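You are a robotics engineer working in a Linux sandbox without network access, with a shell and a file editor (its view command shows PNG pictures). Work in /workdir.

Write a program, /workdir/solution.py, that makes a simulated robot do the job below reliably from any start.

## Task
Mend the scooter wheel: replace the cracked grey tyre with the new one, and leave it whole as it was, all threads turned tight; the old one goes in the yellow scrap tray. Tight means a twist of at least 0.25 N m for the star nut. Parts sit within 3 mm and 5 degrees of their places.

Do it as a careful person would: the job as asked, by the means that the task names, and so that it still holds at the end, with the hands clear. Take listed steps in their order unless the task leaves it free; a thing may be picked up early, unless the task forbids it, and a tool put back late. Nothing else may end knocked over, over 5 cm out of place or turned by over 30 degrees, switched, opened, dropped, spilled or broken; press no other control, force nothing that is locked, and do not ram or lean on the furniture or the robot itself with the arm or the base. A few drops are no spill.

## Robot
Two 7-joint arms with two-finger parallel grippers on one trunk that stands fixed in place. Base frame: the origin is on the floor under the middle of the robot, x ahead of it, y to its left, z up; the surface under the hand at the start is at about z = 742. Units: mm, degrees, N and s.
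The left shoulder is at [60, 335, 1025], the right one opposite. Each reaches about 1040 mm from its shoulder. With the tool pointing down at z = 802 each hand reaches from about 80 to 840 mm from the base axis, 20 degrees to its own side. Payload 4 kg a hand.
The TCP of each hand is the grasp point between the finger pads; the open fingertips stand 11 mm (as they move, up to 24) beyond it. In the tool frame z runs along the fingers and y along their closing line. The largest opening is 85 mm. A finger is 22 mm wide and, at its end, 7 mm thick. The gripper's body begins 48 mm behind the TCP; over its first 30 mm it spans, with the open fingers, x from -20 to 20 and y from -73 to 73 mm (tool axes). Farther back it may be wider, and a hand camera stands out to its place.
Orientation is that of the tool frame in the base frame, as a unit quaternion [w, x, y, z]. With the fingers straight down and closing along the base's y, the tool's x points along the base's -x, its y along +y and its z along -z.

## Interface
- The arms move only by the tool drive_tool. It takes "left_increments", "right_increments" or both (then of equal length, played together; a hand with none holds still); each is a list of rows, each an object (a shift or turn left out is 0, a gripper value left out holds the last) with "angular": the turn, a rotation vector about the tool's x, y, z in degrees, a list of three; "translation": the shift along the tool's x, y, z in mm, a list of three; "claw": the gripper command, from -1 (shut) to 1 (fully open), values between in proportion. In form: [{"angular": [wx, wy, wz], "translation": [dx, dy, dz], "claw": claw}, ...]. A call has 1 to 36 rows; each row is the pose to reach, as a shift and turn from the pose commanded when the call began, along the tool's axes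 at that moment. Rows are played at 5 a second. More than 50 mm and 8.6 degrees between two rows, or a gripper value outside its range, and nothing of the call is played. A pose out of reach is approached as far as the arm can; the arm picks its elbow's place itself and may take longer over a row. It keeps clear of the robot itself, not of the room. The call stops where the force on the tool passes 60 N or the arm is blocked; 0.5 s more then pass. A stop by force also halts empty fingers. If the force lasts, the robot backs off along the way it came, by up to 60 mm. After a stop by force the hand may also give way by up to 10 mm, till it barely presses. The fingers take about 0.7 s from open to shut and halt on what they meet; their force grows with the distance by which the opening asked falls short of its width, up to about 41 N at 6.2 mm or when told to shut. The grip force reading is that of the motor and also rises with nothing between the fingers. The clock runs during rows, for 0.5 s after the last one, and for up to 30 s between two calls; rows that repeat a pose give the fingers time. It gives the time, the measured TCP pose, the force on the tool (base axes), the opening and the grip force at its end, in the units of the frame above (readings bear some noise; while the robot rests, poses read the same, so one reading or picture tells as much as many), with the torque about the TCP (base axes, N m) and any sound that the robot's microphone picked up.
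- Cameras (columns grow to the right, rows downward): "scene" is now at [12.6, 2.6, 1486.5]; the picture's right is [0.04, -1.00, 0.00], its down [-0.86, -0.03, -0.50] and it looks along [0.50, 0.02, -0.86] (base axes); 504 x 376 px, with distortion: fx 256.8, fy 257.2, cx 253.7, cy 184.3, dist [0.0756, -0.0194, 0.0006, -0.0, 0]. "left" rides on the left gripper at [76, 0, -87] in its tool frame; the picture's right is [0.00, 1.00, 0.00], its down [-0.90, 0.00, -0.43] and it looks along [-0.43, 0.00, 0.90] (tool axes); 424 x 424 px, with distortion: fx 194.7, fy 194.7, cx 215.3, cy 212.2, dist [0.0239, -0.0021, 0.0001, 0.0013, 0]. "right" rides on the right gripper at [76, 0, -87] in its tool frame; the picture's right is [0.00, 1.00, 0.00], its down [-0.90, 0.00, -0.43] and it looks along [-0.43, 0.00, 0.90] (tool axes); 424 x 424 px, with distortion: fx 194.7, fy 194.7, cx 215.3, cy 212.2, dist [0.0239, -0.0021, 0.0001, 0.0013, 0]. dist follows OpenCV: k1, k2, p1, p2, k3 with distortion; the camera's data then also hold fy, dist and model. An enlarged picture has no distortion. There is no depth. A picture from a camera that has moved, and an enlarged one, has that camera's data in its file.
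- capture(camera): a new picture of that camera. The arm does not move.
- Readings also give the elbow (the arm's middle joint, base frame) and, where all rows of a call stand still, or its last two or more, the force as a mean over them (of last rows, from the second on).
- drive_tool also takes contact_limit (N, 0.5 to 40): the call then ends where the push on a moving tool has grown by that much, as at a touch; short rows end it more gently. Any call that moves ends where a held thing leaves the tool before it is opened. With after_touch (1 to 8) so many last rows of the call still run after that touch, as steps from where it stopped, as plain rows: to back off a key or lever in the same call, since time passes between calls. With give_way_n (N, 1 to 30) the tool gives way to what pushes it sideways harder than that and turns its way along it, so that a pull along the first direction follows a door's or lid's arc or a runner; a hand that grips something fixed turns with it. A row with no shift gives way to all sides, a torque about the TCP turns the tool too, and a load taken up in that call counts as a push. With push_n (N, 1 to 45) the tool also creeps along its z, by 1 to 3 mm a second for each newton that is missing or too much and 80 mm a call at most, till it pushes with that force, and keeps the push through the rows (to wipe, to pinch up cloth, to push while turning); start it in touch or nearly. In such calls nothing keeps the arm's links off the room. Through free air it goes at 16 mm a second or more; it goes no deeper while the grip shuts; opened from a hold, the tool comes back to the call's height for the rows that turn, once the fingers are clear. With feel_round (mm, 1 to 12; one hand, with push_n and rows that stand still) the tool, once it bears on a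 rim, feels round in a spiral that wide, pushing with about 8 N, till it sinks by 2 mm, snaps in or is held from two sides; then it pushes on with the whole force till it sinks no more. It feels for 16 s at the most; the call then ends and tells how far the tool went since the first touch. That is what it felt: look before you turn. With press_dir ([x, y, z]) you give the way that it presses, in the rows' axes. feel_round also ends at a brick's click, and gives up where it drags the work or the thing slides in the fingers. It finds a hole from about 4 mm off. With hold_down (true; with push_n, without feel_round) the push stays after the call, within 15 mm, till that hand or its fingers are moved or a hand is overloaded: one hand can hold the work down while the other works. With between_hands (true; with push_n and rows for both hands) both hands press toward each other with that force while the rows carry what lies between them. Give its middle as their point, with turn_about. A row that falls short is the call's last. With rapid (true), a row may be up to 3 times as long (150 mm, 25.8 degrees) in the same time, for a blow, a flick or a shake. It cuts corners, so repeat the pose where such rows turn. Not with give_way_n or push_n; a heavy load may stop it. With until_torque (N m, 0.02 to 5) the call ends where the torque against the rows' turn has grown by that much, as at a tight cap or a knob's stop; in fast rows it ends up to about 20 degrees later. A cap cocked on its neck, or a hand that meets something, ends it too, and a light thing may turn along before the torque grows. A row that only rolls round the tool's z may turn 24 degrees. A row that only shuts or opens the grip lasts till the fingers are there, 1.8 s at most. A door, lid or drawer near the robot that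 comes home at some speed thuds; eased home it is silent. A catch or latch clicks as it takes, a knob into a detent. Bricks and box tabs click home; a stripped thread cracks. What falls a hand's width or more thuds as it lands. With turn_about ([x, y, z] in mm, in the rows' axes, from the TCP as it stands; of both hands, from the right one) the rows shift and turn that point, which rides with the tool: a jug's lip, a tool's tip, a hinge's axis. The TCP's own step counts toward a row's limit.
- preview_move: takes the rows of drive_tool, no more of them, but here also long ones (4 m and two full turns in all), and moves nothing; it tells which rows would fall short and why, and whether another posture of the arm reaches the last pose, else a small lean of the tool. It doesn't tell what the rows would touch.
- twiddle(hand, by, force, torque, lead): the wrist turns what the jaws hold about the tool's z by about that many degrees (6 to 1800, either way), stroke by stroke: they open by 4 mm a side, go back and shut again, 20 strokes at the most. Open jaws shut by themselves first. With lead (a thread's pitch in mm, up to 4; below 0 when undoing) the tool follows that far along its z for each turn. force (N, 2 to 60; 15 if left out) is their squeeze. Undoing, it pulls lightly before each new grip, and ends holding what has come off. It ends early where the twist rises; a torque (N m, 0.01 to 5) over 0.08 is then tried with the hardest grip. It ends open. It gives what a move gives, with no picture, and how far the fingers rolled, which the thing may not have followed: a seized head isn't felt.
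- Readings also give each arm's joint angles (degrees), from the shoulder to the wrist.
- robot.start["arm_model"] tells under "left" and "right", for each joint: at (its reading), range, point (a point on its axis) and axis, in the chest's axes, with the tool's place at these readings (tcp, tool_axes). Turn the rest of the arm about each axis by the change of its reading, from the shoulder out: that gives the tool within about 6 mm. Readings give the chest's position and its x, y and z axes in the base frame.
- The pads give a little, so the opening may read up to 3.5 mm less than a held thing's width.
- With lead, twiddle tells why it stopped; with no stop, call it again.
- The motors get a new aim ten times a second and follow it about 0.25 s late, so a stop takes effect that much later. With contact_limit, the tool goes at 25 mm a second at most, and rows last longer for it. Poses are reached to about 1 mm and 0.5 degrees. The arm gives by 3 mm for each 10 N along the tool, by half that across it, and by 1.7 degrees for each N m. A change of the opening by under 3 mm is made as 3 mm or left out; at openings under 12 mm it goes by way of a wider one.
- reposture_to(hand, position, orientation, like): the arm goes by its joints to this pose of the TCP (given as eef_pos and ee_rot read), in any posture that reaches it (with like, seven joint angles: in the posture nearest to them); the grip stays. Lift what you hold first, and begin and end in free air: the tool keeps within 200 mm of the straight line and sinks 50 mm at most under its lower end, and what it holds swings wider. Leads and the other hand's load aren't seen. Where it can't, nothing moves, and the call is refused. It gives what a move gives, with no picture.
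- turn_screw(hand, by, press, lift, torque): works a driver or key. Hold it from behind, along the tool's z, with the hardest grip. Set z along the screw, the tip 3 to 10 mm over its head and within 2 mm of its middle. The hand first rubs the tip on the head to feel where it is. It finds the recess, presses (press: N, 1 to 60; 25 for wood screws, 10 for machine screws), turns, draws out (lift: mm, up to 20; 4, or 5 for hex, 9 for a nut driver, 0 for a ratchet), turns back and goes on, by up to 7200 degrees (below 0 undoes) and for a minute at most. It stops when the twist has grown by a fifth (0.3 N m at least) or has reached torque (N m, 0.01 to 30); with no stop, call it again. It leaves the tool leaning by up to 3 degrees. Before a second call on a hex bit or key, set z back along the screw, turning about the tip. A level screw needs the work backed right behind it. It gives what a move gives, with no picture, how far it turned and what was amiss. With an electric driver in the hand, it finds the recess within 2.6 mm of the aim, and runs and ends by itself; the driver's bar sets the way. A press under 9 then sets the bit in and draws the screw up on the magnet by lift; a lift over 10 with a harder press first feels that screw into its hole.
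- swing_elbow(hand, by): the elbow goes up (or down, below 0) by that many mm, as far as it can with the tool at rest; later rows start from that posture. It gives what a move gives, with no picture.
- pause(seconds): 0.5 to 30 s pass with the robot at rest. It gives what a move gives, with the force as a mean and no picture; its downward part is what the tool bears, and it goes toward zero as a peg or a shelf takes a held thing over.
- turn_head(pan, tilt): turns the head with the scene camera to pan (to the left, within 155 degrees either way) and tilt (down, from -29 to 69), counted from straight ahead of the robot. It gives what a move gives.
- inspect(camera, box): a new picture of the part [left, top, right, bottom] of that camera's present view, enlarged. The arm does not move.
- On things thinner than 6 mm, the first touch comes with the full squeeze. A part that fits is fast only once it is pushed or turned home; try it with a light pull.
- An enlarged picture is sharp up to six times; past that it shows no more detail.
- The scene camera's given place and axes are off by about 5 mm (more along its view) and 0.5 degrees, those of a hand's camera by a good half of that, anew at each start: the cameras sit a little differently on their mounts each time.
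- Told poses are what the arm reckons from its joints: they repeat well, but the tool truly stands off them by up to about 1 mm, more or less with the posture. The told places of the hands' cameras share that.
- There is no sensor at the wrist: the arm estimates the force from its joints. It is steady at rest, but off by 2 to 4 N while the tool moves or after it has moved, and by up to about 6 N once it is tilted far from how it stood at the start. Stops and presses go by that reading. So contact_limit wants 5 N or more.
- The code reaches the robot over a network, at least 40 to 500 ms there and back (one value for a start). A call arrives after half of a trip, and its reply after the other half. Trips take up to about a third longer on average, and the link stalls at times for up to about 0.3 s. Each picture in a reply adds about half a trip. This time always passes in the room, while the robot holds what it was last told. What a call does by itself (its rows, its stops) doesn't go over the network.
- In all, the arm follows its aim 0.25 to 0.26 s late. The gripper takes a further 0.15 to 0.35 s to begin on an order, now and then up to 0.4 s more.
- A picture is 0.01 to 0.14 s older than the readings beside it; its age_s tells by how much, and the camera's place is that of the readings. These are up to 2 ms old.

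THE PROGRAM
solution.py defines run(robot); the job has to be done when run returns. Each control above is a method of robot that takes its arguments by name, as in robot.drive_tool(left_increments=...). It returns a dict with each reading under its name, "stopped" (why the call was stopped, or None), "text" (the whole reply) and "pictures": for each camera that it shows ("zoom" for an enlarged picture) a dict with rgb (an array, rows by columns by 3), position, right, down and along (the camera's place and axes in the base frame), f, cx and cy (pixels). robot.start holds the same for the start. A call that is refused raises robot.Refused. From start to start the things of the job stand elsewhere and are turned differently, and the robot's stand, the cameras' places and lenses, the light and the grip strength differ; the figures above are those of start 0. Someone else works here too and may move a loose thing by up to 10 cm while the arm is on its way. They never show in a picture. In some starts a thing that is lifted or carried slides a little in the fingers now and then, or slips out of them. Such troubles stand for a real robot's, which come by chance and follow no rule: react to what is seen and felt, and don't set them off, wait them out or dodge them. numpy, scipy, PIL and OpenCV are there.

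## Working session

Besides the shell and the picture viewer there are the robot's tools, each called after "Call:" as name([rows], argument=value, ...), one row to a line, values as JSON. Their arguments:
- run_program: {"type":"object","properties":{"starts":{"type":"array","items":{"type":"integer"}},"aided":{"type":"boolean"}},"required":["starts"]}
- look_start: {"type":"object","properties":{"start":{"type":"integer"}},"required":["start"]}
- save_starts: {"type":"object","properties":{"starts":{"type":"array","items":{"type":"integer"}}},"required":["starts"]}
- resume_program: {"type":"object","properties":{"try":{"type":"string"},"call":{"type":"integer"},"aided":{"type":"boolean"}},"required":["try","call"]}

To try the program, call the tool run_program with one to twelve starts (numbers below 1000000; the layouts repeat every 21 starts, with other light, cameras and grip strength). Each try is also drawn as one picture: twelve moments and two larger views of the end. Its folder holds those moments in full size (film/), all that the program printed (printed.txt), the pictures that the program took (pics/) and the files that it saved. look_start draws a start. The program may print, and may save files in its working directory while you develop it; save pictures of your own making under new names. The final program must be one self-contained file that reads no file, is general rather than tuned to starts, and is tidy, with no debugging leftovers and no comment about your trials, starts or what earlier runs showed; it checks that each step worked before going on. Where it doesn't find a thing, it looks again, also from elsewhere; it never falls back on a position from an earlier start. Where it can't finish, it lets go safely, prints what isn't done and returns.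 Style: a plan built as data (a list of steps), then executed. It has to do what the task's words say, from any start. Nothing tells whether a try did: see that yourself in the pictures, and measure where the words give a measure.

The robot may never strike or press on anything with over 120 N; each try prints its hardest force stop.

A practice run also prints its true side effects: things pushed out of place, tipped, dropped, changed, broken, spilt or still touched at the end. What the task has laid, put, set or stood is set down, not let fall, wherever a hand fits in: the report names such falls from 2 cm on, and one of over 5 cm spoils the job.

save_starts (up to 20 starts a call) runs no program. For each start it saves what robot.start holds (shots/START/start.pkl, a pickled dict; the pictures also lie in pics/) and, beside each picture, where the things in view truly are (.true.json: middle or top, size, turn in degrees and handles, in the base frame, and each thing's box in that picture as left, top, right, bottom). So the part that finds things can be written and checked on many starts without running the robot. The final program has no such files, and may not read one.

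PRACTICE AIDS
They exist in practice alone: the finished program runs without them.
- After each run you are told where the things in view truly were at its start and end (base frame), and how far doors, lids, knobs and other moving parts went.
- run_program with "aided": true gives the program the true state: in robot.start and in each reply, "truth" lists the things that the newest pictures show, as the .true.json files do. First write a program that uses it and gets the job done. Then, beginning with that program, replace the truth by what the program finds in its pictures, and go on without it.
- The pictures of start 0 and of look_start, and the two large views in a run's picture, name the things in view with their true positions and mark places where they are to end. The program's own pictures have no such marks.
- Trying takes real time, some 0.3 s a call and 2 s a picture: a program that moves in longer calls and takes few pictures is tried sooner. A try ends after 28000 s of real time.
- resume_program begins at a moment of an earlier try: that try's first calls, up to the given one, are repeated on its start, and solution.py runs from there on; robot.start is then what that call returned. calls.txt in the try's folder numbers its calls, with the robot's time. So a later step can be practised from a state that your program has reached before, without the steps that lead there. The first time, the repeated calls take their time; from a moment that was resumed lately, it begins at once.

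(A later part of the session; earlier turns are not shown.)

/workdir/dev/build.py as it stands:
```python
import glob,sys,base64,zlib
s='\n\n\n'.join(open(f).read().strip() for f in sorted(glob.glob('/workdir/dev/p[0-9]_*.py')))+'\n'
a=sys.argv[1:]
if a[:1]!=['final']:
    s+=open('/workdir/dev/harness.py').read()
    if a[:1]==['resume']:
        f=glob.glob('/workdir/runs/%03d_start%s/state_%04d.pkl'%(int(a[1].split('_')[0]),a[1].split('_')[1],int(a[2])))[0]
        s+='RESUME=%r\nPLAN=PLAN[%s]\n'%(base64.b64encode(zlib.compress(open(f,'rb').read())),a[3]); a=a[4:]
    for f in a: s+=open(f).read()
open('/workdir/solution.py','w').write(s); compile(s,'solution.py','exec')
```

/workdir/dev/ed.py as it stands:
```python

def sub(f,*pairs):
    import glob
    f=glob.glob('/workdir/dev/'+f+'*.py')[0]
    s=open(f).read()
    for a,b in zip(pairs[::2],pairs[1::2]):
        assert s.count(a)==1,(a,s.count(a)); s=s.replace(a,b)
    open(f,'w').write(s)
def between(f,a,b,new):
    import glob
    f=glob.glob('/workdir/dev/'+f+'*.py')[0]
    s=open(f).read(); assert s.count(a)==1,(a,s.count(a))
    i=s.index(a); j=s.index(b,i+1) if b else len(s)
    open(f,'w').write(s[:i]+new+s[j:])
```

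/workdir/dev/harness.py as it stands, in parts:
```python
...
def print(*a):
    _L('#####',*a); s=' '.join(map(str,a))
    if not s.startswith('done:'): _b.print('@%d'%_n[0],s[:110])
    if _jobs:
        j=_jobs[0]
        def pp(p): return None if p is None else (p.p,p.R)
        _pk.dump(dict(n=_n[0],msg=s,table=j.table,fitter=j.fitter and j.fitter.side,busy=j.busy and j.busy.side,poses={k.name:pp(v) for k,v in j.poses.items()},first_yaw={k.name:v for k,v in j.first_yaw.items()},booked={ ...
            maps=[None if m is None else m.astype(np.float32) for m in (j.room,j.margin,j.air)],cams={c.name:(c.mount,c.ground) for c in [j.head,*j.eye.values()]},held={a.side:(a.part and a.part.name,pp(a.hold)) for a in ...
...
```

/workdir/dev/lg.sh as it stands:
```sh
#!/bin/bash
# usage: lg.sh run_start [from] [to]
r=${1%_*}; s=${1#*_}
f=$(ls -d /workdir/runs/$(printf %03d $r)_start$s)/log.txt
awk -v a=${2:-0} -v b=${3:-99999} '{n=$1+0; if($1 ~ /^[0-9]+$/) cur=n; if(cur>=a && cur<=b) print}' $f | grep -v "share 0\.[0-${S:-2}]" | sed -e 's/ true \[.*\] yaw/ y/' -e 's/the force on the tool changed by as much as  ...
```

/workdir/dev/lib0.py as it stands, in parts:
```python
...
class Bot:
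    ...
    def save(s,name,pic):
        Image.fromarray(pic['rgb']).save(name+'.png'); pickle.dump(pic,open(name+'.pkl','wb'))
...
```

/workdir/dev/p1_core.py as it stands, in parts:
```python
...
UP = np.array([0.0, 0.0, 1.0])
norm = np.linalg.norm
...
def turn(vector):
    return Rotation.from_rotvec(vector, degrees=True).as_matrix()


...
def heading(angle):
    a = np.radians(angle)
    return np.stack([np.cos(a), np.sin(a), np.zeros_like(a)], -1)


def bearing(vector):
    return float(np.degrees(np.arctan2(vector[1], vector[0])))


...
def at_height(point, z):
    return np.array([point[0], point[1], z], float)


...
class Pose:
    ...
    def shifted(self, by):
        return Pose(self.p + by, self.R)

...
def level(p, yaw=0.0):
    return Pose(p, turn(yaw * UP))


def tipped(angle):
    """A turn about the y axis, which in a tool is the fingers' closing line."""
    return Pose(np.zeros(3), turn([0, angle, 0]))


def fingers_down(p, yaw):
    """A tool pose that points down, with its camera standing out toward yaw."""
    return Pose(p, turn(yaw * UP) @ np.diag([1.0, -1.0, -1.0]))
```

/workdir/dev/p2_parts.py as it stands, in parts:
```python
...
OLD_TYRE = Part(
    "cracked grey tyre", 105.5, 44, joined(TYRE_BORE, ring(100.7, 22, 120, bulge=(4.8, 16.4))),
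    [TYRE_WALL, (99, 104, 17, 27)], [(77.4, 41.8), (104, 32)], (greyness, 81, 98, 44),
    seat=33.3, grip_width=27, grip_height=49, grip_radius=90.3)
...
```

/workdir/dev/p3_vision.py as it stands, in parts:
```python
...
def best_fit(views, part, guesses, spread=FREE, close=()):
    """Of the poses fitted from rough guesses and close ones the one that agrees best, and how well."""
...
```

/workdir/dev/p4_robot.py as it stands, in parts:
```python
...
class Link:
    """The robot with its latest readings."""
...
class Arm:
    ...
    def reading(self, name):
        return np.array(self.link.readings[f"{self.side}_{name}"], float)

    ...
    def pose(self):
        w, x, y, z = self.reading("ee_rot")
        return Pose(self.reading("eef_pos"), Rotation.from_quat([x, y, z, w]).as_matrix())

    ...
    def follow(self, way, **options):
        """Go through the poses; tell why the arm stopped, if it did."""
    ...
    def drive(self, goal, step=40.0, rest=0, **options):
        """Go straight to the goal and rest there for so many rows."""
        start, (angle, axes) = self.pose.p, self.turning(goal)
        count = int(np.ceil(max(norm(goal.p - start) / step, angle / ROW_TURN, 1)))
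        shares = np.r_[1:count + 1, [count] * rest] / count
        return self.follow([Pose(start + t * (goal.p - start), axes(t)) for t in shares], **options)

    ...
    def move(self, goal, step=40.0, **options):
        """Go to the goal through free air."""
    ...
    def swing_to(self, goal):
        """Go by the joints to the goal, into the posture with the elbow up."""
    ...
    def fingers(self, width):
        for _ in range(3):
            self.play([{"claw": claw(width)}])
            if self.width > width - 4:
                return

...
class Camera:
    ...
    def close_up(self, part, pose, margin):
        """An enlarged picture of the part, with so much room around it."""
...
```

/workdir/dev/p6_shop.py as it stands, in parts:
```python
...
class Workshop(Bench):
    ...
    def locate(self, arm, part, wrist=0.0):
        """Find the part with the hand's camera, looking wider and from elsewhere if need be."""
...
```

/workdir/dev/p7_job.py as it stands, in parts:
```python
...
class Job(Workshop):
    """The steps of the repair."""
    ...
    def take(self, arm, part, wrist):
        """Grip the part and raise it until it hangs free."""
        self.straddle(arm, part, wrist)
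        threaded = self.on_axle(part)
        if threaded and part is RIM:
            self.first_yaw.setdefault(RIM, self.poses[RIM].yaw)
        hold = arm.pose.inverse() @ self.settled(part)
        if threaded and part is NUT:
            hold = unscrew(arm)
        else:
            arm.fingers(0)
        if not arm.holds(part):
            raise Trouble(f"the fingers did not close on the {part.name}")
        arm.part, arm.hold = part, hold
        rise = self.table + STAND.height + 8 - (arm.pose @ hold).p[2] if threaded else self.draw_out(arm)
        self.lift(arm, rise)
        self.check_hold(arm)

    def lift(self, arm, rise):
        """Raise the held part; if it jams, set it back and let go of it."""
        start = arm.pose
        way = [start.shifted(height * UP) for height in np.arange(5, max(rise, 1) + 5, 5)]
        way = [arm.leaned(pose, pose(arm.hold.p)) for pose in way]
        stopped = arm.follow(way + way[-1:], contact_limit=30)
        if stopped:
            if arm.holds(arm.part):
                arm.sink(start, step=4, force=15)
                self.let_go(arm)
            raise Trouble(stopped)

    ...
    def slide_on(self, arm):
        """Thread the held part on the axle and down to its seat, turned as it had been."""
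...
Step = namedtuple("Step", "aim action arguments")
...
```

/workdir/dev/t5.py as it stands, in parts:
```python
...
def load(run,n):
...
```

Call:
run_program(starts=[314,321,322,323,324,325,326,327,328,329,334,335])

```text
start 314: the program ran to its end; ended at 783 s after 245 calls; force stops 0; side effects: none; picture: runs/034_start314/film.png
truly, at the start (base frame, mm): new tyre middle [617.0, 315.0, 755.0], turned -84.0 degrees; outer rim half middle [712.0, 74.0, 811.0], turned -88.0 degrees; brake disc middle [712.0, 74.0, 841.0], turned -88.0 degrees; star nut middle [712.0, 74.0, 861.0], turned -88.0 degrees; cracked grey tyre middle [712.0, 74.0, 788.0], turned -88.0 degrees; yellow scrap tray top [716.0, -277.0, 737.0], turned 92.0 degrees
truly, at the end (base frame, mm): new tyre middle [712.0, 73.0, 788.0], turned -105.0 degrees; outer rim half middle [711.0, 73.0, 811.0], turned -88.0 degrees; brake disc middle [712.0, 74.0, 841.0], turned -88.0 degrees; star nut middle [712.0, 74.0, 861.0], turned 35.0 degrees; cracked grey tyre middle [715.0, -274.0, 759.0], turned -113.0 degrees; yellow scrap tray top [716.0, -276.0, 737.0], turned 92.0 degrees

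start 321: the program ran to its end; ended at 852 s after 261 calls; force stops 0; side effects: none; picture: runs/034_start321/film.png
truly, at the start (base frame, mm): new tyre middle [540.0, 264.0, 760.0], turned 13.0 degrees; outer rim half middle [642.0, -6.0, 816.0], turned -88.0 degrees; brake disc middle [642.0, -6.0, 846.0], turned -88.0 degrees; star nut middle [642.0, -6.0, 866.0], turned -88.0 degrees; cracked grey tyre middle [642.0, -6.0, 793.0], turned -88.0 degrees; yellow scrap tray top [646.0, -356.0, 742.0], turned 92.0 degrees
truly, at the end (base frame, mm): new tyre middle [643.0, -6.0, 793.0], turned -3.0 degrees; outer rim half middle [643.0, -6.0, 816.0], turned -88.0 degrees; brake disc middle [643.0, -6.0, 846.0], turned -88.0 degrees; star nut middle [642.0, -6.0, 866.0], turned 21.0 degrees; cracked grey tyre middle [652.0, -356.0, 764.0], turned -120.0 degrees; yellow scrap tray top [646.0, -356.0, 742.0], turned 92.0 degrees
@61 trouble (take off the brake disc): stopped in row 9 (right hand): the held thing left the tool; the commanded 
@187 trouble (refit the brake disc): stopped in row 4 (right hand): the held thing left the tool; the commanded pos

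start 322: the program ran to its end; ended at 837 s after 269 calls; force stops 0; side effects: none; picture: runs/034_start322/film.png
truly, at the start (base frame, mm): new tyre middle [565.0, 404.0, 757.0], turned 127.0 degrees; outer rim half middle [688.0, 41.0, 813.0], turned -91.0 degrees; brake disc middle [688.0, 41.0, 843.0], turned -91.0 degrees; star nut middle [688.0, 41.0, 863.0], turned -91.0 degrees; cracked grey tyre middle [688.0, 41.0, 790.0], turned -91.0 degrees; yellow scrap tray top [671.0, -309.0, 739.0], turned 89.0 degrees
truly, at the end (base frame, mm): new tyre middle [688.0, 41.0, 790.0], turned 89.0 degrees; outer rim half middle [688.0, 42.0, 813.0], turned -90.0 degrees; brake disc middle [689.0, 42.0, 843.0], turned -91.0 degrees; star nut middle [688.0, 41.0, 863.0], turned 14.0 degrees; cracked grey tyre middle [671.0, -307.0, 761.0], turned -120.0 degrees; yellow scrap tray top [671.0, -309.0, 739.0], turned 89.0 degrees
@118 trouble (put the cracked tyre in the scrap tray): stopped in row 10 (right hand): the held thing left the tool

start 323: the program ran to its end; ended at 843 s after 247 calls; force stops 0; side effects: none; picture: runs/034_start323/film.png
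truly, at the start (base frame, mm): new tyre middle [623.0, 297.0, 763.0], turned 167.0 degrees; outer rim half middle [639.0, -8.0, 818.0], turned -88.0 degrees; brake disc middle [639.0, -8.0, 849.0], turned -88.0 degrees; star nut middle [639.0, -8.0, 869.0], turned -88.0 degrees; cracked grey tyre middle [639.0, -8.0, 796.0], turned -88.0 degrees; yellow scrap tray top [642.0, -358.0, 745.0], turned 92.0 degrees; yellow scrap tray middle [642.0, -358.0, 756.0], turned -88.0 degrees
truly, at the end (base frame, mm): inner rim half middle [639.0, -8.0, 783.0], turned -87.0 degrees; new tyre middle [639.0, -8.0, 796.0], turned 137.0 degrees; outer rim half middle [640.0, -8.0, 818.0], turned -88.0 degrees; brake disc middle [640.0, -8.0, 849.0], turned -88.0 degrees; star nut middle [639.0, -8.0, 869.0], turned 23.0 degrees; cracked grey tyre middle [639.0, -354.0, 767.0], turned -120.0 degrees; yellow scrap tray top [642.0, -358.0, 745.0], turned 92.0 degrees

start 324: the program ran to its end; ended at 772 s after 233 calls; force stops 0; side effects: none; picture: runs/034_start324/film.png
truly, at the start (base frame, mm): new tyre middle [444.0, 264.0, 770.0], turned -66.0 degrees; outer rim half middle [643.0, -9.0, 825.0], turned -87.0 degrees; brake disc middle [643.0, -9.0, 856.0], turned -87.0 degrees; star nut middle [643.0, -9.0, 876.0], turned -87.0 degrees; cracked grey tyre middle [643.0, -9.0, 803.0], turned -87.0 degrees; yellow scrap tray top [650.0, -359.0, 752.0], turned 93.0 degrees; yellow scrap tray middle [650.0, -359.0, 763.0], turned -87.0 degrees
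truly, at the end (base frame, mm): new tyre middle [642.0, -9.0, 803.0], turned -99.0 degrees; outer rim half middle [643.0, -9.0, 825.0], turned -87.0 degrees; brake disc middle [643.0, -8.0, 856.0], turned -87.0 degrees; star nut middle [643.0, -9.0, 876.0], turned 23.0 degrees; cracked grey tyre middle [651.0, -356.0, 774.0], turned -120.0 degrees; yellow scrap tray top [650.0, -359.0, 752.0], turned 93.0 degrees

start 325: the program ran to its end; ended at 849 s after 259 calls; force stops 0; side effects: none; picture: runs/034_start325/film.png
truly, at the start (base frame, mm): new tyre middle [601.0, 293.0, 758.0], turned -25.0 degrees; outer rim half middle [651.0, 26.0, 814.0], turned -92.0 degrees; brake disc middle [651.0, 26.0, 844.0], turned -92.0 degrees; star nut middle [651.0, 26.0, 864.0], turned -92.0 degrees; cracked grey tyre middle [651.0, 26.0, 791.0], turned -92.0 degrees; yellow scrap tray top [627.0, -323.0, 740.0], turned 88.0 degrees; yellow scrap tray middle [627.0, -323.0, 751.0], turned -92.0 degrees
truly, at the end (base frame, mm): new tyre middle [651.0, 26.0, 791.0], turned -53.0 degrees; outer rim half middle [651.0, 26.0, 814.0], turned -92.0 degrees; brake disc middle [651.0, 26.0, 844.0], turned -93.0 degrees; star nut middle [651.0, 26.0, 864.0], turned 30.0 degrees; cracked grey tyre middle [631.0, -321.0, 762.0], turned -121.0 degrees; yellow scrap tray top [627.0, -323.0, 740.0], turned 88.0 degrees

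start 326: the program ran to its end; ended at 789 s after 250 calls; force stops 0; side effects: none; picture: runs/034_start326/film.png
truly, at the start (base frame, mm): new tyre middle [624.0, 635.0, 759.0], turned -101.0 degrees; outer rim half middle [689.0, 290.0, 815.0], turned -79.0 degrees; brake disc middle [689.0, 290.0, 846.0], turned -79.0 degrees; star nut middle [689.0, 290.0, 866.0], turned -79.0 degrees; cracked grey tyre middle [689.0, 290.0, 792.0], turned -79.0 degrees; yellow scrap tray top [744.0, -56.0, 742.0], turned 101.0 degrees
truly, at the end (base frame, mm): new tyre middle [689.0, 290.0, 792.0], turned -135.0 degrees; outer rim half middle [690.0, 289.0, 815.0], turned -80.0 degrees; brake disc middle [690.0, 289.0, 846.0], turned -80.0 degrees; star nut middle [689.0, 290.0, 866.0], turned 53.0 degrees; cracked grey tyre middle [742.0, -57.0, 763.0], turned -110.0 degrees; yellow scrap tray top [744.0, -56.0, 742.0], turned 101.0 degrees
@178 trouble (refit the brake disc): stopped in row 4 (left hand): the held thing left the tool; the commanded pose

start 327: the program ran to its end; ended at 797 s after 254 calls; force stops 0; side effects: none; picture: runs/034_start327/film.png
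truly, at the start (base frame, mm): new tyre middle [680.0, 234.0, 769.0], turned 75.0 degrees; outer rim half middle [689.0, -99.0, 825.0], turned -93.0 degrees; brake disc middle [689.0, -99.0, 855.0], turned -93.0 degrees; star nut middle [689.0, -99.0, 875.0], turned -93.0 degrees; cracked grey tyre middle [689.0, -99.0, 802.0], turned -93.0 degrees; yellow scrap tray top [661.0, -448.0, 751.0], turned 87.0 degrees; yellow scrap tray middle [661.0, -448.0, 762.0], turned -93.0 degrees
truly, at the end (base frame, mm): inner rim half middle [689.0, -99.0, 790.0], turned -93.0 degrees; new tyre middle [689.0, -98.0, 802.0], turned 56.0 degrees; outer rim half middle [690.0, -99.0, 825.0], turned -93.0 degrees; brake disc middle [689.0, -99.0, 855.0], turned -93.0 degrees; star nut middle [689.0, -99.0, 875.0], turned 12.0 degrees; cracked grey tyre middle [663.0, -446.0, 773.0], turned -118.0 degrees; yellow scrap tray top [661.0, -448.0, 751.0], turned 87.0 degrees

start 328: the program ran to its end; ended at 870 s after 256 calls; force stops 0; side effects: none; picture: runs/034_start328/film.png
truly, at the start (base frame, mm): new tyre middle [565.0, 410.0, 770.0], turned -56.0 degrees; outer rim half middle [684.0, 57.0, 826.0], turned -87.0 degrees; brake disc middle [684.0, 57.0, 856.0], turned -87.0 degrees; star nut middle [684.0, 57.0, 876.0], turned -87.0 degrees; cracked grey tyre middle [684.0, 57.0, 803.0], turned -87.0 degrees; yellow scrap tray top [692.0, -293.0, 752.0], turned 93.0 degrees
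truly, at the end (base frame, mm): new tyre middle [684.0, 56.0, 803.0], turned -94.0 degrees; outer rim half middle [684.0, 56.0, 826.0], turned -87.0 degrees; brake disc middle [684.0, 57.0, 856.0], turned -87.0 degrees; star nut middle [684.0, 57.0, 876.0], turned 29.0 degrees; cracked grey tyre middle [698.0, -293.0, 774.0], turned -113.0 degrees; yellow scrap tray top [692.0, -293.0, 752.0], turned 93.0 degrees
@209 trouble (refit the star nut and turn it tight): the star nut has moved

start 329: the program ran to its end; ended at 858 s after 261 calls; force stops 0; side effects: none; picture: runs/034_start329/film.png
truly, at the start (base frame, mm): new tyre middle [747.0, 159.0, 754.0], turned -61.0 degrees; outer rim half middle [711.0, -225.0, 810.0], turned -103.0 degrees; brake disc middle [711.0, -225.0, 840.0], turned -103.0 degrees; star nut middle [711.0, -225.0, 860.0], turned -103.0 degrees; cracked grey tyre middle [711.0, -225.0, 787.0], turned -103.0 degrees; yellow scrap tray top [625.0, -564.0, 736.0], turned 77.0 degrees; yellow scrap tray middle [625.0, -564.0, 747.0], turned -103.0 degrees
truly, at the end (base frame, mm): inner rim half middle [711.0, -225.0, 775.0], turned -102.0 degrees; new tyre middle [711.0, -224.0, 787.0], turned -92.0 degrees; outer rim half middle [712.0, -224.0, 810.0], turned -103.0 degrees; brake disc middle [712.0, -224.0, 840.0], turned -103.0 degrees; star nut middle [711.0, -225.0, 860.0], turned 8.0 degrees; cracked grey tyre middle [627.0, -564.0, 758.0], turned -140.0 degrees; yellow scrap tray top [625.0, -564.0, 736.0], turned 77.0 degrees

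start 334: the program ran to its end; ended at 634 s after 229 calls; force stops 0; side effects: none; picture: runs/034_start334/film.png
truly, at the start (base frame, mm): new tyre middle [592.0, 346.0, 757.0], turned 108.0 degrees; outer rim half middle [709.0, 64.0, 812.0], turned -87.0 degrees; brake disc middle [709.0, 64.0, 843.0], turned -87.0 degrees; star nut middle [709.0, 64.0, 863.0], turned -87.0 degrees; cracked grey tyre middle [709.0, 64.0, 790.0], turned -87.0 degrees; yellow scrap tray top [720.0, -286.0, 739.0], turned 93.0 degrees
truly, at the end (base frame, mm): inner rim half middle [709.0, 64.0, 777.0], turned -86.0 degrees; new tyre middle [592.0, 346.0, 757.0], turned 108.0 degrees; outer rim half middle [493.0, -61.0, 757.0], turned -107.0 degrees; brake disc middle [509.0, 134.0, 743.0], turned -88.0 degrees; star nut middle [434.0, 254.0, 747.0], turned 39.0 degrees; cracked grey tyre middle [708.0, 64.0, 790.0], turned -87.0 degrees; yellow scrap tray top [720.0, -286.0, 739.0], turned 93.0 degrees
@120 trouble (put the cracked tyre in the scrap tray): stopped in row 10 (right hand): the force on the tool change
@141 trouble (put the cracked tyre in the scrap tray): stopped in row 9 (right hand): the force on the tool changed
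@162 trouble (put the cracked tyre in the scrap tray): stopped in row 10 (right hand): the force on the tool change
@183 trouble (put the cracked tyre in the scrap tray): stopped in row 11 (right hand): the force on the tool change
@204 trouble (put the cracked tyre in the scrap tray): stopped in row 10 (right hand): the force on the tool change
@225 trouble (put the cracked tyre in the scrap tray): stopped in row 11 (right hand): the force on the tool change
@229 not done: put the cracked tyre in the scrap tray; fit the new tyre; refit the outer rim half; refit the brake

start 335: the program ran to its end; ended at 803 s after 259 calls; force stops 0; side effects: none; picture: runs/034_start335/film.png
truly, at the start (base frame, mm): new tyre middle [616.0, 315.0, 755.0], turned -84.0 degrees; outer rim half middle [712.0, 74.0, 811.0], turned -88.0 degrees; brake disc middle [712.0, 74.0, 841.0], turned -88.0 degrees; star nut middle [712.0, 74.0, 861.0], turned -88.0 degrees; cracked grey tyre middle [712.0, 74.0, 788.0], turned -88.0 degrees; yellow scrap tray top [716.0, -276.0, 737.0], turned 92.0 degrees
truly, at the end (base frame, mm): new tyre middle [712.0, 73.0, 788.0], turned -106.0 degrees; outer rim half middle [711.0, 73.0, 811.0], turned -87.0 degrees; brake disc middle [712.0, 74.0, 841.0], turned -88.0 degrees; star nut middle [712.0, 74.0, 861.0], turned 32.0 degrees; cracked grey tyre middle [716.0, -276.0, 759.0], turned -113.0 degrees; yellow scrap tray top [716.0, -276.0, 737.0], turned 92.0 degrees
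```

```bash
cd /workdir/dev && S=5 W=200 ./lg.sh 34_334 108 124 | grep -v "glance/find"; grep -E "lift" ../runs/034_start334/log.txt | sed -e 's/the force on the tool changed by as much as was asked/TOUCH/' -e 's/, / /g' | cut -c1-190;  grep -E "take/lift r" ../runs/034_start3{14,35,28}/log.txt -h| sed -e 's/, / /g' | cut -c1-190; python - <<'E'
import pickle
s=pickle.load(open('/workdir/shots/40/start.pkl','rb')); print(s['arm_model']['right']['range'])
E
```

```text
108 t417 locate/hover/travel r [650.0 28.4 903.7] yaw 121.5 tilt 0.3 F [-0.5 -1.7 -0.9] Tz -0.07 w 85.2 g 0.0 J347 -19 25 86
    109 shift/locate/glance cracked grey tyre [708.36  63.31 766.79] yaw -0.0 tilt 0.3 share 0.85 
    109 shift/locate/glance cracked grey tyre [708.38  63.32 766.79] yaw -0.0 tilt 0.3 share 0.85 
110 t419 take/straddle/fingers r [650.0 28.4 903.9] yaw 121.5 tilt 0.3 F [-0.5 -1.7 -1.0] Tz -0.08 w 53.1 g 0.1 J347 -19 25 86
111 t420 take/straddle/travel r [629.5 18.0 840.1] yaw 119.8 tilt 0.4 F [-1.3 -2.2 0.5] Tz -0.01 w 53.1 g 0.1 J347 -19 46 81
    112 take/straddle/glance cracked grey tyre [709.38  63.15 766.61] yaw 0.0 tilt 1.4 share 0.68 
    112 take/straddle/glance cracked grey tyre [709.33  63.32 766.8 ] yaw 0.0 tilt 1.5 share 0.68 
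113 t423 take/straddle/sink r [632.3 18.0 816.7] yaw 119.8 tilt 0.2 F [-0.3 -2.4 -0.1] Tz 0.02 w 53.1 g 0.1 J347 -18 46 81
    114 take/straddle/glance cracked grey tyre [708.77  63.03 765.73] yaw 0.0 tilt 1.5 share 0.82 
    114 take/straddle/glance cracked grey tyre [708.55  63.56 766.77] yaw 0.0 tilt 0.5 share 0.82 
115 t424 take/straddle/sink r [630.4 18.0 816.1] yaw 120.3 tilt 0.4 F [-0.8 -2.3 -0.5] Tz -0.04 w 53.1 g 0.1 J347 -18 46 81
116 t426 shift/take/fingers r [630.4 18.0 816.3] yaw 120.3 tilt 0.4 F [-2.3 -3.1 0.9] Tz 0.02 w 26.7 g 35.1 J347 -18 46 81
117 t429 shift/take/lift r [633.4 20.7 843.2] yaw 120.4 tilt 2.3 F [5.0 0.7 -5.7] Tz -0.07 w 27.6 g 35.1 J347 -19 38 83 stopped in row 10: TOUCH
118 t431 take/lift/sink r [629.8 17.9 820.5] yaw 120.4 tilt 0.1 F [-3.0 -1.6 1.3] Tz 0.1 w 27.3 g 35.4 J347 -19 47 81
119 t432 lift/let_go/fingers r [629.7 17.8 820.1] yaw 120.4 tilt 0.2 F [-1.0 -1.8 0.4] Tz -0.03 w 43.5 g 0.1 J347 -18 47 81
120 t434 lift/let_go/move r [629.5 18.1 850.0] yaw 120.4 tilt 0.2 F [-0.6 -1.9 -0.7] Tz -0.08 w 43.5 g 0.0 J347 -19 45 82
##### trouble (put the cracked tyre in the scrap tray): stopped in row 10: TOUCH; the commanded pose now lies on the row's line as far along as the tool got
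121 t435 recover/let_go/fingers r [629.6 18.1 850.1] yaw 120.4 tilt 0.2 F [-0.5 -2.0 -0.8] Tz -0.08 w 56.4 g 0.0 J347 -19 45 82
122 t436 recover/let_go/move r [629.6 18.1 880.3] yaw 120.4 tilt 0.2 F [-1.2 -1.9 -0.5] Tz 0.02 w 56.4 g 0.0 J347 -19 42 82
123 t440 face/withdraw/travel r [400.7 -120.9 993.8] yaw 31.4 tilt 0.1 F [-0.9 -1.2 -0.1] Tz -0.04 w 56.4 g 0.0 J347 -3 98 -1
124 t445 face/withdraw/swing_to r [259.7 -570.0 1064.2] yaw -50.4 tilt 0.3 F [-0.9 -1.7 -0.5] Tz -0.13 w 56.4 g 0.0 J347 9 103 0
41 t303 shift/take/lift l [709.7 64.4 898.3] yaw 133.6 tilt 0.1 F [-0.6 0.2 0.2] Tz -0.17 w 42.0 g 33.8 J347 15 20 -153
61 t335 shift/take/lift l [708.7 65.1 901.0] yaw -12.0 tilt 0.3 F [-0.1 -0.6 -1.6] Tz -0.21 w 32.7 g 35.0 J347 -20 18 -14
81 t365 shift/take/lift l [709.4 64.6 929.3] yaw -11.9 tilt 0.3 F [-0.2 -0.3 -3.0] Tz -0.2 w 38.7 g 34.9 J347 -20 7 -12
117 t429 shift/take/lift r [633.4 20.7 843.2] yaw 120.4 tilt 2.3 F [5.0 0.7 -5.7] Tz -0.07 w 27.6 g 35.1 J347 -19 38 83 stopped in row 10 (right hand): TOUCH
118 t431 take/lift/sink r [629.8 17.9 820.5] yaw 120.4 tilt 0.1 F [-3.0 -1.6 1.3] Tz 0.1 w 27.3 g 35.4 J347 -19 47 81
119 t432 lift/let_go/fingers r [629.7 17.8 820.1] yaw 120.4 tilt 0.2 F [-1.0 -1.8 0.4] Tz -0.03 w 43.5 g 0.1 J347 -18 47 81
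120 t434 lift/let_go/move r [629.5 18.1 850.0] yaw 120.4 tilt 0.2 F [-0.6 -1.9 -0.7] Tz -0.08 w 43.5 g 0.0 J347 -19 45 82
138 t466 shift/take/lift r [632.3 21.5 837.2] yaw 120.8 tilt 2.9 F [4.7 0.9 -5.9] Tz -0.01 w 27.3 g 34.8 J347 -16 37 83 stopped in row 9 (right hand): TOUCH
139 t468 take/lift/sink r [629.2 19.1 819.8] yaw 120.4 tilt 1.3 F [0.9 0.0 -2.6] Tz 0.14 w 26.7 g 35.3 J347 -16 46 82
140 t470 lift/let_go/fingers r [628.7 18.8 820.7] yaw 120.1 tilt 1.5 F [-0.8 -1.9 0.3] Tz -0.02 w 43.5 g 0.1 J347 -15 46 81
141 t471 lift/let_go/move r [628.3 19.5 850.6] yaw 120.1 tilt 1.5 F [-1.3 -1.9 0.5] Tz -0.09 w 43.5 g 0.0 J347 -16 44 82
159 t504 shift/take/lift r [633.6 22.1 842.1] yaw 120.4 tilt 2.5 F [5.1 1.0 -6.8] Tz -0.03 w 27.9 g 35.2 J347 -16 37 83 stopped in row 10 (right hand): TOUCH
160 t506 take/lift/sink r [629.4 19.0 819.8] yaw 120.3 tilt 1.5 F [3.9 1.3 -3.2] Tz 0.01 w 26.7 g 35.1 J347 -16 46 81
161 t508 lift/let_go/fingers r [629.3 19.2 819.8] yaw 120.1 tilt 1.4 F [0.3 -1.6 0.2] Tz -0.08 w 43.5 g 0.0 J347 -16 46 81
162 t509 lift/let_go/move r [628.0 19.6 850.4] yaw 120.1 tilt 1.5 F [-0.3 -1.6 1.6] Tz -0.07 w 43.2 g 0.1 J347 -16 44 81
180 t542 shift/take/lift r [633.4 23.3 845.5] yaw 120.1 tilt 3.1 F [5.7 1.5 -6.4] Tz -0.02 w 27.9 g 35.1 J347 -16 35 83 stopped in row 11 (right hand): TOUCH
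181 t545 take/lift/sink r [628.5 20.5 820.4] yaw 119.7 tilt 1.5 F [0.6 0.0 -1.7] Tz 0.12 w 26.7 g 35.1 J347 -16 45 81
182 t546 lift/let_go/fingers r [627.7 19.9 820.9] yaw 119.8 tilt 2.0 F [-0.3 -2.7 0.1] Tz 0.01 w 43.5 g 0.0 J347 -15 45 81
183 t547 lift/let_go/move r [627.9 20.7 851.1] yaw 119.8 tilt 1.9 F [0.9 -2.4 -0.6] Tz 0.01 w 43.5 g 0.1 J347 -16 43 81
201 t581 shift/take/lift r [633.9 22.2 842.0] yaw 120.1 tilt 2.8 F [4.9 0.2 -6.5] Tz -0.08 w 27.9 g 35.4 J347 -17 37 82 stopped in row 10 (right hand): TOUCH
202 t583 take/lift/sink r [629.1 18.6 819.5] yaw 120.0 tilt 1.2 F [0.2 0.1 0.0] Tz 0.16 w 26.7 g 34.7 J347 -17 47 81
203 t584 lift/let_go/fingers r [628.7 17.9 819.5] yaw 120.0 tilt 1.7 F [-0.5 -1.5 0.5] Tz 0.02 w 43.5 g 0.1 J347 -17 46 80
204 t585 lift/let_go/move r [628.5 18.9 849.7] yaw 120.0 tilt 1.7 F [-0.6 -2.0 -1.1] Tz -0.11 w 43.5 g 0.1 J347 -17 44 81
222 t618 shift/take/lift r [633.1 22.1 842.3] yaw 120.3 tilt 2.3 F [4.2 1.1 -6.4] Tz 0.06 w 27.6 g 34.6 J347 -17 38 83 stopped in row 11 (right hand): TOUCH
223 t620 take/lift/sink r [629.3 18.6 819.1] yaw 119.9 tilt 0.3 F [0.7 0.5 -0.4] Tz 0.2 w 26.7 g 35.0 J347 -17 47 81
224 t622 lift/let_go/fingers r [628.5 17.6 819.3] yaw 119.8 tilt 0.3 F [-0.3 -1.5 0.1] Tz 0.01 w 43.5 g 0.1 J347 -17 48 81
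225 t623 lift/let_go/move r [628.6 17.9 849.8] yaw 119.8 tilt 0.3 F [-1.3 -1.8 -0.8] Tz -0.01 w 43.5 g 0.2 J347 -17 45 82
117 t425 shift/take/lift r [633.6 27.8 921.7] yaw 120.2 tilt 0.4 F [1.3 -0.7 -2.0] Tz -0.07 w 27.0 g 34.6 J347 -18 31 83
117 t430 shift/take/lift r [633.1 28.9 921.0] yaw 120.3 tilt 0.3 F [1.3 -0.1 -3.0] Tz -0.09 w 26.6 g 41.8 J347 -18 31 83
117 t459 shift/take/lift r [603.9 11.6 934.5] yaw 120.0 tilt 0.1 F [-0.6 -2.9 -4.0] Tz -0.16 w 26.8 g 38.6 J347 -18 45 81
[[-175.0, 175.0], [-126.0, 126.0], [-175.0, 175.0], [2.0, 145.0], [-175.0, 175.0], [-117.0, 117.0], [-175.0, 175.0]]
```

```bash
cd /workdir/dev && cat > x6.py <<'E'

def run(robot):
    link=Link(robot); 
    import pickle
    arm=Arm(link,'right'); start=arm.pose; c=np.array([708.5,63.5,0]); inward=at_height(c-start.p,0); inward/=norm(inward)
    f0=arm.reading('force')
    for tilt,shift in ((0,0),(0,1),(0,2),(1.5,0),(3,0),(3,1),(3,-1),(3,-2),(4.5,0),(4.5,-2),(0,-1),(0,0)):
        R=turn(tilt*np.cross(inward,UP))@start.R
        out=[]
        for h in (3,10,17):
            st=arm.follow([Pose(start.p+shift*inward+h*UP,R)]*3,contact_limit=30)
            f=arm.reading('force')-f0
            out.append('d%.1f Fin %.1f Fz %.1f M %.2f%s'%((arm.pose.p-start.p)@inward,f@inward,f[2],arm.reading('torque')@np.cross(inward,UP),'!' if st else ''))
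        arm.follow([Pose(start.p+shift*inward+3*UP,R),start,start,start],contact_limit=30)
        arm.fingers(40); arm.fingers(0)
        _b.print(tilt,shift,' | '.join(out))
E
python build.py x6.py
```

```text
(no output)
```

Call:
resume_program(try="034_start334", call=116)

```text
start 334: the program ran to its end; ended at 530 s after 72 calls; force stops 0; side effects: sw tyre old is still touched; picture: runs/035_start334/film.png
truly, at the start (base frame, mm): new tyre middle [592.0, 346.0, 757.0], turned 108.0 degrees; outer rim half middle [709.0, 64.0, 812.0], turned -87.0 degrees; brake disc middle [709.0, 64.0, 843.0], turned -87.0 degrees; star nut middle [709.0, 64.0, 863.0], turned -87.0 degrees; cracked grey tyre middle [709.0, 64.0, 790.0], turned -87.0 degrees; yellow scrap tray top [720.0, -286.0, 739.0], turned 93.0 degrees
truly, at the end (base frame, mm): inner rim half middle [709.0, 64.0, 777.0], turned -88.0 degrees; new tyre middle [592.0, 346.0, 757.0], turned 108.0 degrees; outer rim half middle [493.0, -61.0, 757.0], turned -107.0 degrees; brake disc middle [509.0, 134.0, 743.0], turned -88.0 degrees; star nut middle [434.0, 254.0, 747.0], turned 39.0 degrees; cracked grey tyre middle [709.0, 63.0, 790.0], turned -87.0 degrees; yellow scrap tray top [720.0, -286.0, 739.0], turned 93.0 degrees; yellow scrap tray middle [720.0, -286.0, 750.0], turned -87.0 degrees
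0 0 d-1.0 Fin 1.6 Fz -5.8 M 0.20 | d-0.2 Fin 1.9 Fz -5.4 M -0.11 | d0.2 Fin 1.8 Fz -6.0 M -0.11
0 1 d0.3 Fin 1.2 Fz -3.0 M 0.21 | d1.1 Fin 1.5 Fz -6.5 M -0.03 | d0.3 Fin 2.4 Fz -6.0 M -0.20
0 2 d0.9 Fin -0.0 Fz 1.9 M 0.10! | d0.8 Fin -3.6 Fz 4.5 M -0.11 | d3.4 Fin 0.9 Fz -3.0 M -0.22
1.5 0 d0.3 Fin -2.3 Fz 19.7 M 0.12 | d0.2 Fin -1.7 Fz 18.2 M 0.14 | d0.5 Fin 3.6 Fz 6.2 M 0.20
3 0 d-1.4 Fin -3.4 Fz 23.4 M -0.25 | d-1.6 Fin -2.0 Fz 17.3 M -0.31 | d-1.9 Fin 0.4 Fz 2.6 M -0.19
3 1 d-0.5 Fin -8.7 Fz 10.5 M 0.18 | d0.1 Fin -4.3 Fz 2.9 M -0.15 | d-0.1 Fin -1.5 Fz -7.5 M -0.49
3 -1 d-0.3 Fin -5.2 Fz 2.0 M -0.10 | d-0.1 Fin -1.2 Fz -6.2 M -0.10 | d-0.2 Fin -1.2 Fz -6.1 M -0.17
3 -2 d-0.8 Fin 1.8 Fz 3.0 M 0.49 | d-2.0 Fin 8.4 Fz -1.3 M 0.03 | d-0.9 Fin 14.4 Fz -11.6 M -0.05
4.5 0 d-2.6 Fin -0.9 Fz 3.5 M -0.12 | d-0.5 Fin -0.6 Fz -5.0 M -0.31 | d-2.0 Fin -2.5 Fz -7.3 M -0.30
4.5 -2 d-1.3 Fin 0.4 Fz 4.9 M -0.23 | d-1.4 Fin 2.1 Fz -0.9 M -0.24 | d-2.0 Fin 2.5 Fz -6.0 M -0.33
0 -1 d0.2 Fin -2.0 Fz 8.6 M 0.48 | d0.2 Fin 5.6 Fz 2.4 M 0.32 | d-0.2 Fin 14.1 Fz -8.0 M -0.01
0 0 d-1.2 Fin 0.9 Fz 2.6 M 0.62 | d-0.6 Fin 4.4 Fz -4.1 M 0.25 | d0.8 Fin 9.4 Fz -8.4 M -0.21
```

```bash
cd /workdir/dev && cat > x6.py <<'E'

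def run(robot):
    from PIL import Image
    st=dict(robot.start); pics={}
    for c in ('scene','left','right'):
        o=robot.capture(camera=c); st.update(o); pics.update(o['pictures'])
    st['pictures']=pics; robot.start=st
    link=Link(robot)
    arm=Arm(link,'right'); left=Arm(link,'left'); start=arm.pose; c=np.array([708.5,63.5,767]); inward=at_height(c-start.p,0); inward/=norm(inward)
    cam=Camera(link,'right',arm); lc=Camera(link,'left',left); cam.ground=np.array([200,160,120.])
    left.swing_to(fingers_down([430,260,990],-20))
    p=fingers_down([610,240,850],-60)@tipped(48)
    left.move(p.shifted(100*UP)); left.move(p)
    f0=arm.reading('force'); ims=[]; pose=level(c)
    for h in (0,15,25,35,45,55):
        s=arm.drive(start.shifted(h*UP),5,rest=2,contact_limit=30)
        f=arm.reading('force')-f0
        v=cam.close_up(OLD_TYRE,level(c+h*UP),10); pose,sh=best_fit([v],OLD_TYRE,[level(c+h*UP),pose.shifted(5*UP)])
        _b.print(h,'z%.1f d%.1f Fin %.1f Fz %.1f M %.2f%s'%((arm.pose.p-start.p)[2],(arm.pose.p-start.p)@inward,f@inward,f[2],arm.reading('torque')@np.cross(inward,UP),'!' if s else ''),'hand tilt %.1f'%(180-arm.pose.tilt),pose.p-c,'tilt %.1f %.2f'%(pose.tilt,sh))
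        ims.append(lc.close_up(OLD_TYRE,level(c+10*UP),10).rgb.astype('uint8'))
    Image.fromarray(np.vstack([np.hstack(ims[:3]),np.hstack(ims[3:])])).save('side.png')
E
python build.py x6.py
```

```text
(no output)
```

Call:
resume_program(try="034_start334", call=116)

```text
start 334: the program ran to its end; ended at 447 s after 24 calls; force stops 0; side effects: sw tyre old is still touched; picture: runs/036_start334/film.png
truly, at the start (base frame, mm): new tyre middle [592.0, 346.0, 757.0], turned 108.0 degrees; outer rim half middle [709.0, 64.0, 812.0], turned -87.0 degrees; brake disc middle [709.0, 64.0, 843.0], turned -87.0 degrees; star nut middle [709.0, 64.0, 863.0], turned -87.0 degrees; cracked grey tyre middle [709.0, 64.0, 790.0], turned -87.0 degrees; yellow scrap tray top [720.0, -286.0, 739.0], turned 93.0 degrees
truly, at the end (base frame, mm): inner rim half middle [709.0, 64.0, 779.0], turned -86.0 degrees; new tyre middle [592.0, 346.0, 757.0], turned 108.0 degrees; outer rim half middle [493.0, -61.0, 757.0], turned -107.0 degrees; brake disc middle [509.0, 134.0, 743.0], turned -88.0 degrees; star nut middle [434.0, 254.0, 747.0], turned 39.0 degrees; cracked grey tyre middle [712.0, 68.0, 814.0], turned -86.0 degrees; yellow scrap tray top [720.0, -286.0, 739.0], turned 93.0 degrees; yellow scrap tray middle [720.0, -286.0, 750.0], turned -87.0 degrees; leaflet middle [921.0, 427.0, 867.0], turned -89.0 degrees
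0 z0.0 d0.0 Fin 0.1 Fz -0.5 M 0.42 hand tilt 0.3 [ 0.62 -0.48  1.6 ] tilt 1.6 0.81
15 z10.0 d0.3 Fin 9.9 Fz -9.6 M -0.34 hand tilt 1.3 [-0.63 -0.55  8.  ] tilt 1.7 0.84
25 z21.6 d2.3 Fin 18.7 Fz -15.0 M -0.52 hand tilt 0.9 [ 0.03  0.06 16.96] tilt 2.3 0.85
35 z33.4 d5.1 Fin 31.5 Fz -20.1 M -0.25 hand tilt 0.7 [ 1.07  1.11 24.61] tilt 4.2 0.70
45 z40.3 d7.0 Fin 32.2 Fz -20.7 M -0.20 hand tilt 0.7 [ 1.28  1.36 27.62] tilt 6.6 0.73
55 z41.7 d7.2 Fin 32.3 Fz -19.8 M -0.05 hand tilt 0.6 [ 1.38  1.38 28.73] tilt 6.9 0.70
```

View /workdir/runs/036_start334/side.png

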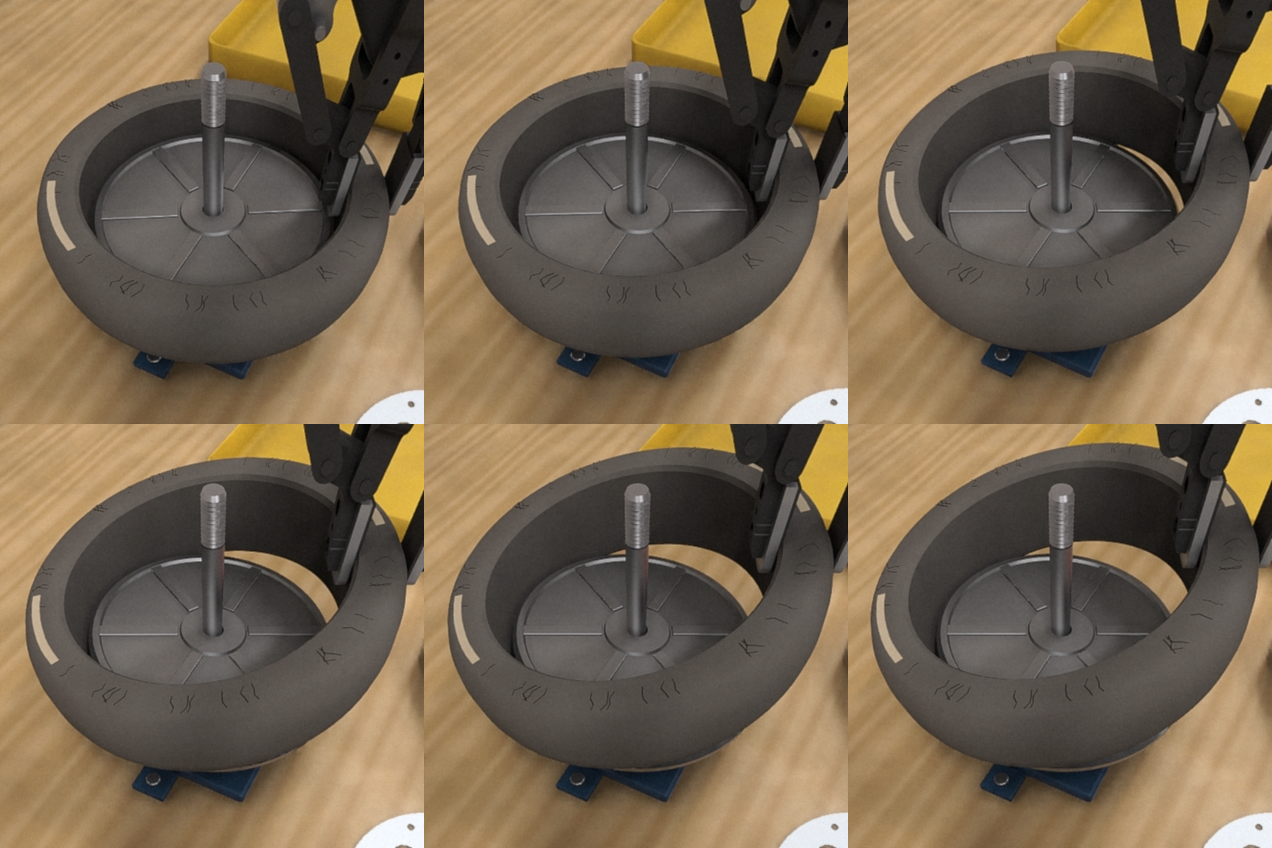

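```bash
cd /workdir/dev && python - <<'E'
from ed import *
sub('p7','''        arm.part, arm.hold = part, hold
        rise =''','''        arm.part, arm.hold = part, hold
        if threaded and part.grip_radius:
            self.ease_off(arm)
        rise =''','''    def lift(self, arm, rise):''','''    def ease_off(self, arm):
        """Raise a held tyre off the rim in stages, its far side first: that binds if it lags."""
        inward = heading(bearing(self.axle - arm.pose.p))
        R = turn(2 * np.cross(inward, UP)) @ arm.pose.R
        for rise, shift in ((10, 0.3), (10, 0.7), (10, 2), (10, 3)):
            arm.sink(Pose(arm.pose.p + rise * UP + shift * inward, R), step=4, force=20)

    def lift(self, arm, rise):''')
E
cat > x6.py <<'E'

_eo=Job.ease_off; _pre=[0]
def _ease(self,arm):
    inward=heading(bearing(self.axle-arm.pose.p)); f0=arm.reading('force'); p0=arm.pose.p; out=[]
    arm.drive(arm.pose.shifted(_pre[0]*inward),rest=2)
    def rep(s=''):
        f=arm.reading('force')-f0; d=arm.pose.p-p0; out.append('z%.0f d%.1f F%.0f,%.0f%s'%(d[2],d@inward,f@inward,f[2],s))
    rep(); s0=arm.sink
    def sink(*a,**k):
        r=s0(*a,**k); rep('!'*r); return r
    arm.sink=sink
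    try: _eo(self,arm)
    finally: del arm.sink
    _b.print(_pre[0],' | '.join(out))
Job.ease_off=_ease
def _trial(self,pre):
    _pre[0]=pre; arm=self.arms[1]
    self.locate(arm,OLD_TYRE,-90); self.take(arm,OLD_TYRE,-90); self.slide_on(arm)
PLAN=[Step('t',_trial,(p,)) for p in (0,-1.5,1.5,-3,3,0,-2,0)]
E
python build.py resume 34_334 120 : x6.py
```

```text
(no output)
```

Call:
resume_program(try="034_start334", call=120)

```text
start 334: the program crashed; ended at 449 s after 15 calls; force stops 0; side effects: sw tyre old is still touched; picture: runs/037_start334/film.png
truly, at the start (base frame, mm): new tyre middle [592.0, 346.0, 757.0], turned 108.0 degrees; outer rim half middle [709.0, 64.0, 812.0], turned -87.0 degrees; brake disc middle [709.0, 64.0, 843.0], turned -87.0 degrees; star nut middle [709.0, 64.0, 863.0], turned -87.0 degrees; cracked grey tyre middle [709.0, 64.0, 790.0], turned -87.0 degrees; yellow scrap tray top [720.0, -286.0, 739.0], turned 93.0 degrees
truly, at the end (base frame, mm): inner rim half middle [709.0, 64.0, 777.0], turned -87.0 degrees; new tyre middle [592.0, 346.0, 757.0], turned 108.0 degrees; outer rim half middle [493.0, -61.0, 757.0], turned -107.0 degrees; brake disc middle [509.0, 134.0, 743.0], turned -88.0 degrees; star nut middle [434.0, 254.0, 747.0], turned 39.0 degrees; cracked grey tyre middle [709.0, 63.0, 797.0], turned -87.0 degrees; yellow scrap tray top [720.0, -286.0, 739.0], turned 93.0 degrees; yellow scrap tray middle [720.0, -286.0, 750.0], turned -87.0 degrees
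Traceback (most recent call last):
  File "solution.py", line 1762, in run
    try: _run(robot)
         ~~~~^^^^^^^
  File "solution.py", line 1678, in run
    if not carry_out(job, step):
           ~~~~~~~~~^^^^^^^^^^^
  File "solution.py", line 1664, in carry_out
    step.action(job, *step.arguments)
    ~~~~~~~~~~~^^^^^^^^^^^^^^^^^^^^^^
  File "solution.py", line 1786, in _trial
    self.locate(arm,OLD_TYRE,-90); self.take(arm,OLD_TYRE,-90); self.slide_on(arm)
                                   ~~~~~~~~~^^^^^^^^^^^^^^^^^^
  File "solution.py", line 1403, in take
    self.ease_off(arm)
    ~~~~~~~~~~~~~^^^^^
  File "solution.py", line 1780, in _ease
    try: _eo(self,arm)
         ~~~^^^^^^^^^^
  File "solution.py", line 1413, in ease_off
    arm.sink(Pose(arm.pose.p + rise * UP + shift * inward, R), step=4, force=20)
    ~~~~~~~~^^^^^^^^^^^^^^^^^^^^^^^^^^^^^^^^^^^^^^^^^^^^^^^^^^^^^^^^^^^^^^^^^^^^
  File "solution.py", line 1778, in sink
    r=s0(*a,**k); rep('!'*r); return r
                      ~~~^~
TypeError: can't multiply sequence by non-int of type 'numpy.bool'
```

```bash
cd /workdir/dev && sed -i "s/rep('!'\*r)/rep('!'*bool(r))/" x6.py && python build.py resume 34_334 120 : x6.py
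```

```text
(no output)
```

Call:
resume_program(try="034_start334", call=120)

```text
start 334: the program ran to its end; ended at 742 s after 208 calls; force stops 0; side effects: none; picture: runs/038_start334/film.png
truly, at the start (base frame, mm): new tyre middle [592.0, 346.0, 757.0], turned 108.0 degrees; outer rim half middle [709.0, 64.0, 812.0], turned -87.0 degrees; brake disc middle [709.0, 64.0, 843.0], turned -87.0 degrees; star nut middle [709.0, 64.0, 863.0], turned -87.0 degrees; cracked grey tyre middle [709.0, 64.0, 790.0], turned -87.0 degrees; yellow scrap tray top [720.0, -286.0, 739.0], turned 93.0 degrees
truly, at the end (base frame, mm): inner rim half middle [709.0, 65.0, 777.0], turned -86.0 degrees; new tyre middle [592.0, 346.0, 757.0], turned 108.0 degrees; outer rim half middle [493.0, -61.0, 757.0], turned -107.0 degrees; brake disc middle [509.0, 134.0, 743.0], turned -88.0 degrees; star nut middle [434.0, 254.0, 747.0], turned 39.0 degrees; cracked grey tyre middle [709.0, 65.0, 790.0], turned -86.0 degrees; yellow scrap tray top [720.0, -286.0, 739.0], turned 93.0 degrees; yellow scrap tray middle [720.0, -286.0, 750.0], turned -87.0 degrees
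0 z0 d0.0 F-0,1 | z6 d0.2 F5,-6 | z15 d-0.2 F2,-4 | z30 d2.5 F-0,-4! | z39 d5.7 F-0,-3
-1.5 z0 d-1.0 F6,-2 | z8 d-2.0 F3,-6 | z19 d-0.7 F5,-6 | z29 d1.3 F5,-5 | z40 d4.6 F3,-6
1.5 z-0 d0.5 F-4,1 | z7 d-0.3 F-2,-6 | z16 d-0.6 F-4,-7 | z29 d3.7 F0,-5! | z40 d7.1 F1,-4
-3 z0 d-2.0 F5,-1 | z4 d-1.9 F14,-12 | z12 d-0.4 F17,-14 | z26 d-1.3 F5,-6! | z40 d2.0 F2,-6!
3 z0 d0.7 F-6,1 | z5 d0.3 F-3,-8 | z14 d-0.5 F-5,-9 | z28 d5.0 F0,-6! | z41 d8.7 F-0,-6!
0 z0 d0.0 F-0,-0 | z8 d-0.3 F0,-5 | z17 d-0.3 F-3,-7 | z31 d3.2 F0,-6! | z41 d5.7 F0,-5
-2 z0 d-1.1 F3,1 | z5 d-0.9 F10,-8 | z17 d-2.9 F2,-5 | z30 d0.3 F-1,-4! | z40 d3.0 F-0,-4
0 z0 d0.3 F-2,-0 | z9 d0.2 F-1,-4 | z18 d-0.2 F-4,-5 | z30 d2.6 F-2,-4! | z39 d5.6 F-2,-5
```

```bash
cd /workdir/dev && python - <<'E'
from ed import *
sub('p7','''        R = turn(2 * np.cross(inward, UP)) @ arm.pose.R
        for rise, shift in ((10, 0.3), (10, 0.7), (10, 2), (10, 3)):
            arm.sink(Pose(arm.pose.p + rise * UP + shift * inward, R), step=4, force=20)
''','''        R = turn(2.5 * np.cross(inward, UP)) @ arm.pose.R
        for shift in (1, 1, 2, 2):
            arm.sink(Pose(arm.pose.p + 10 * UP + shift * inward, R), step=4, force=20)
''')
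E
python build.py
```

```text
(no output)
```

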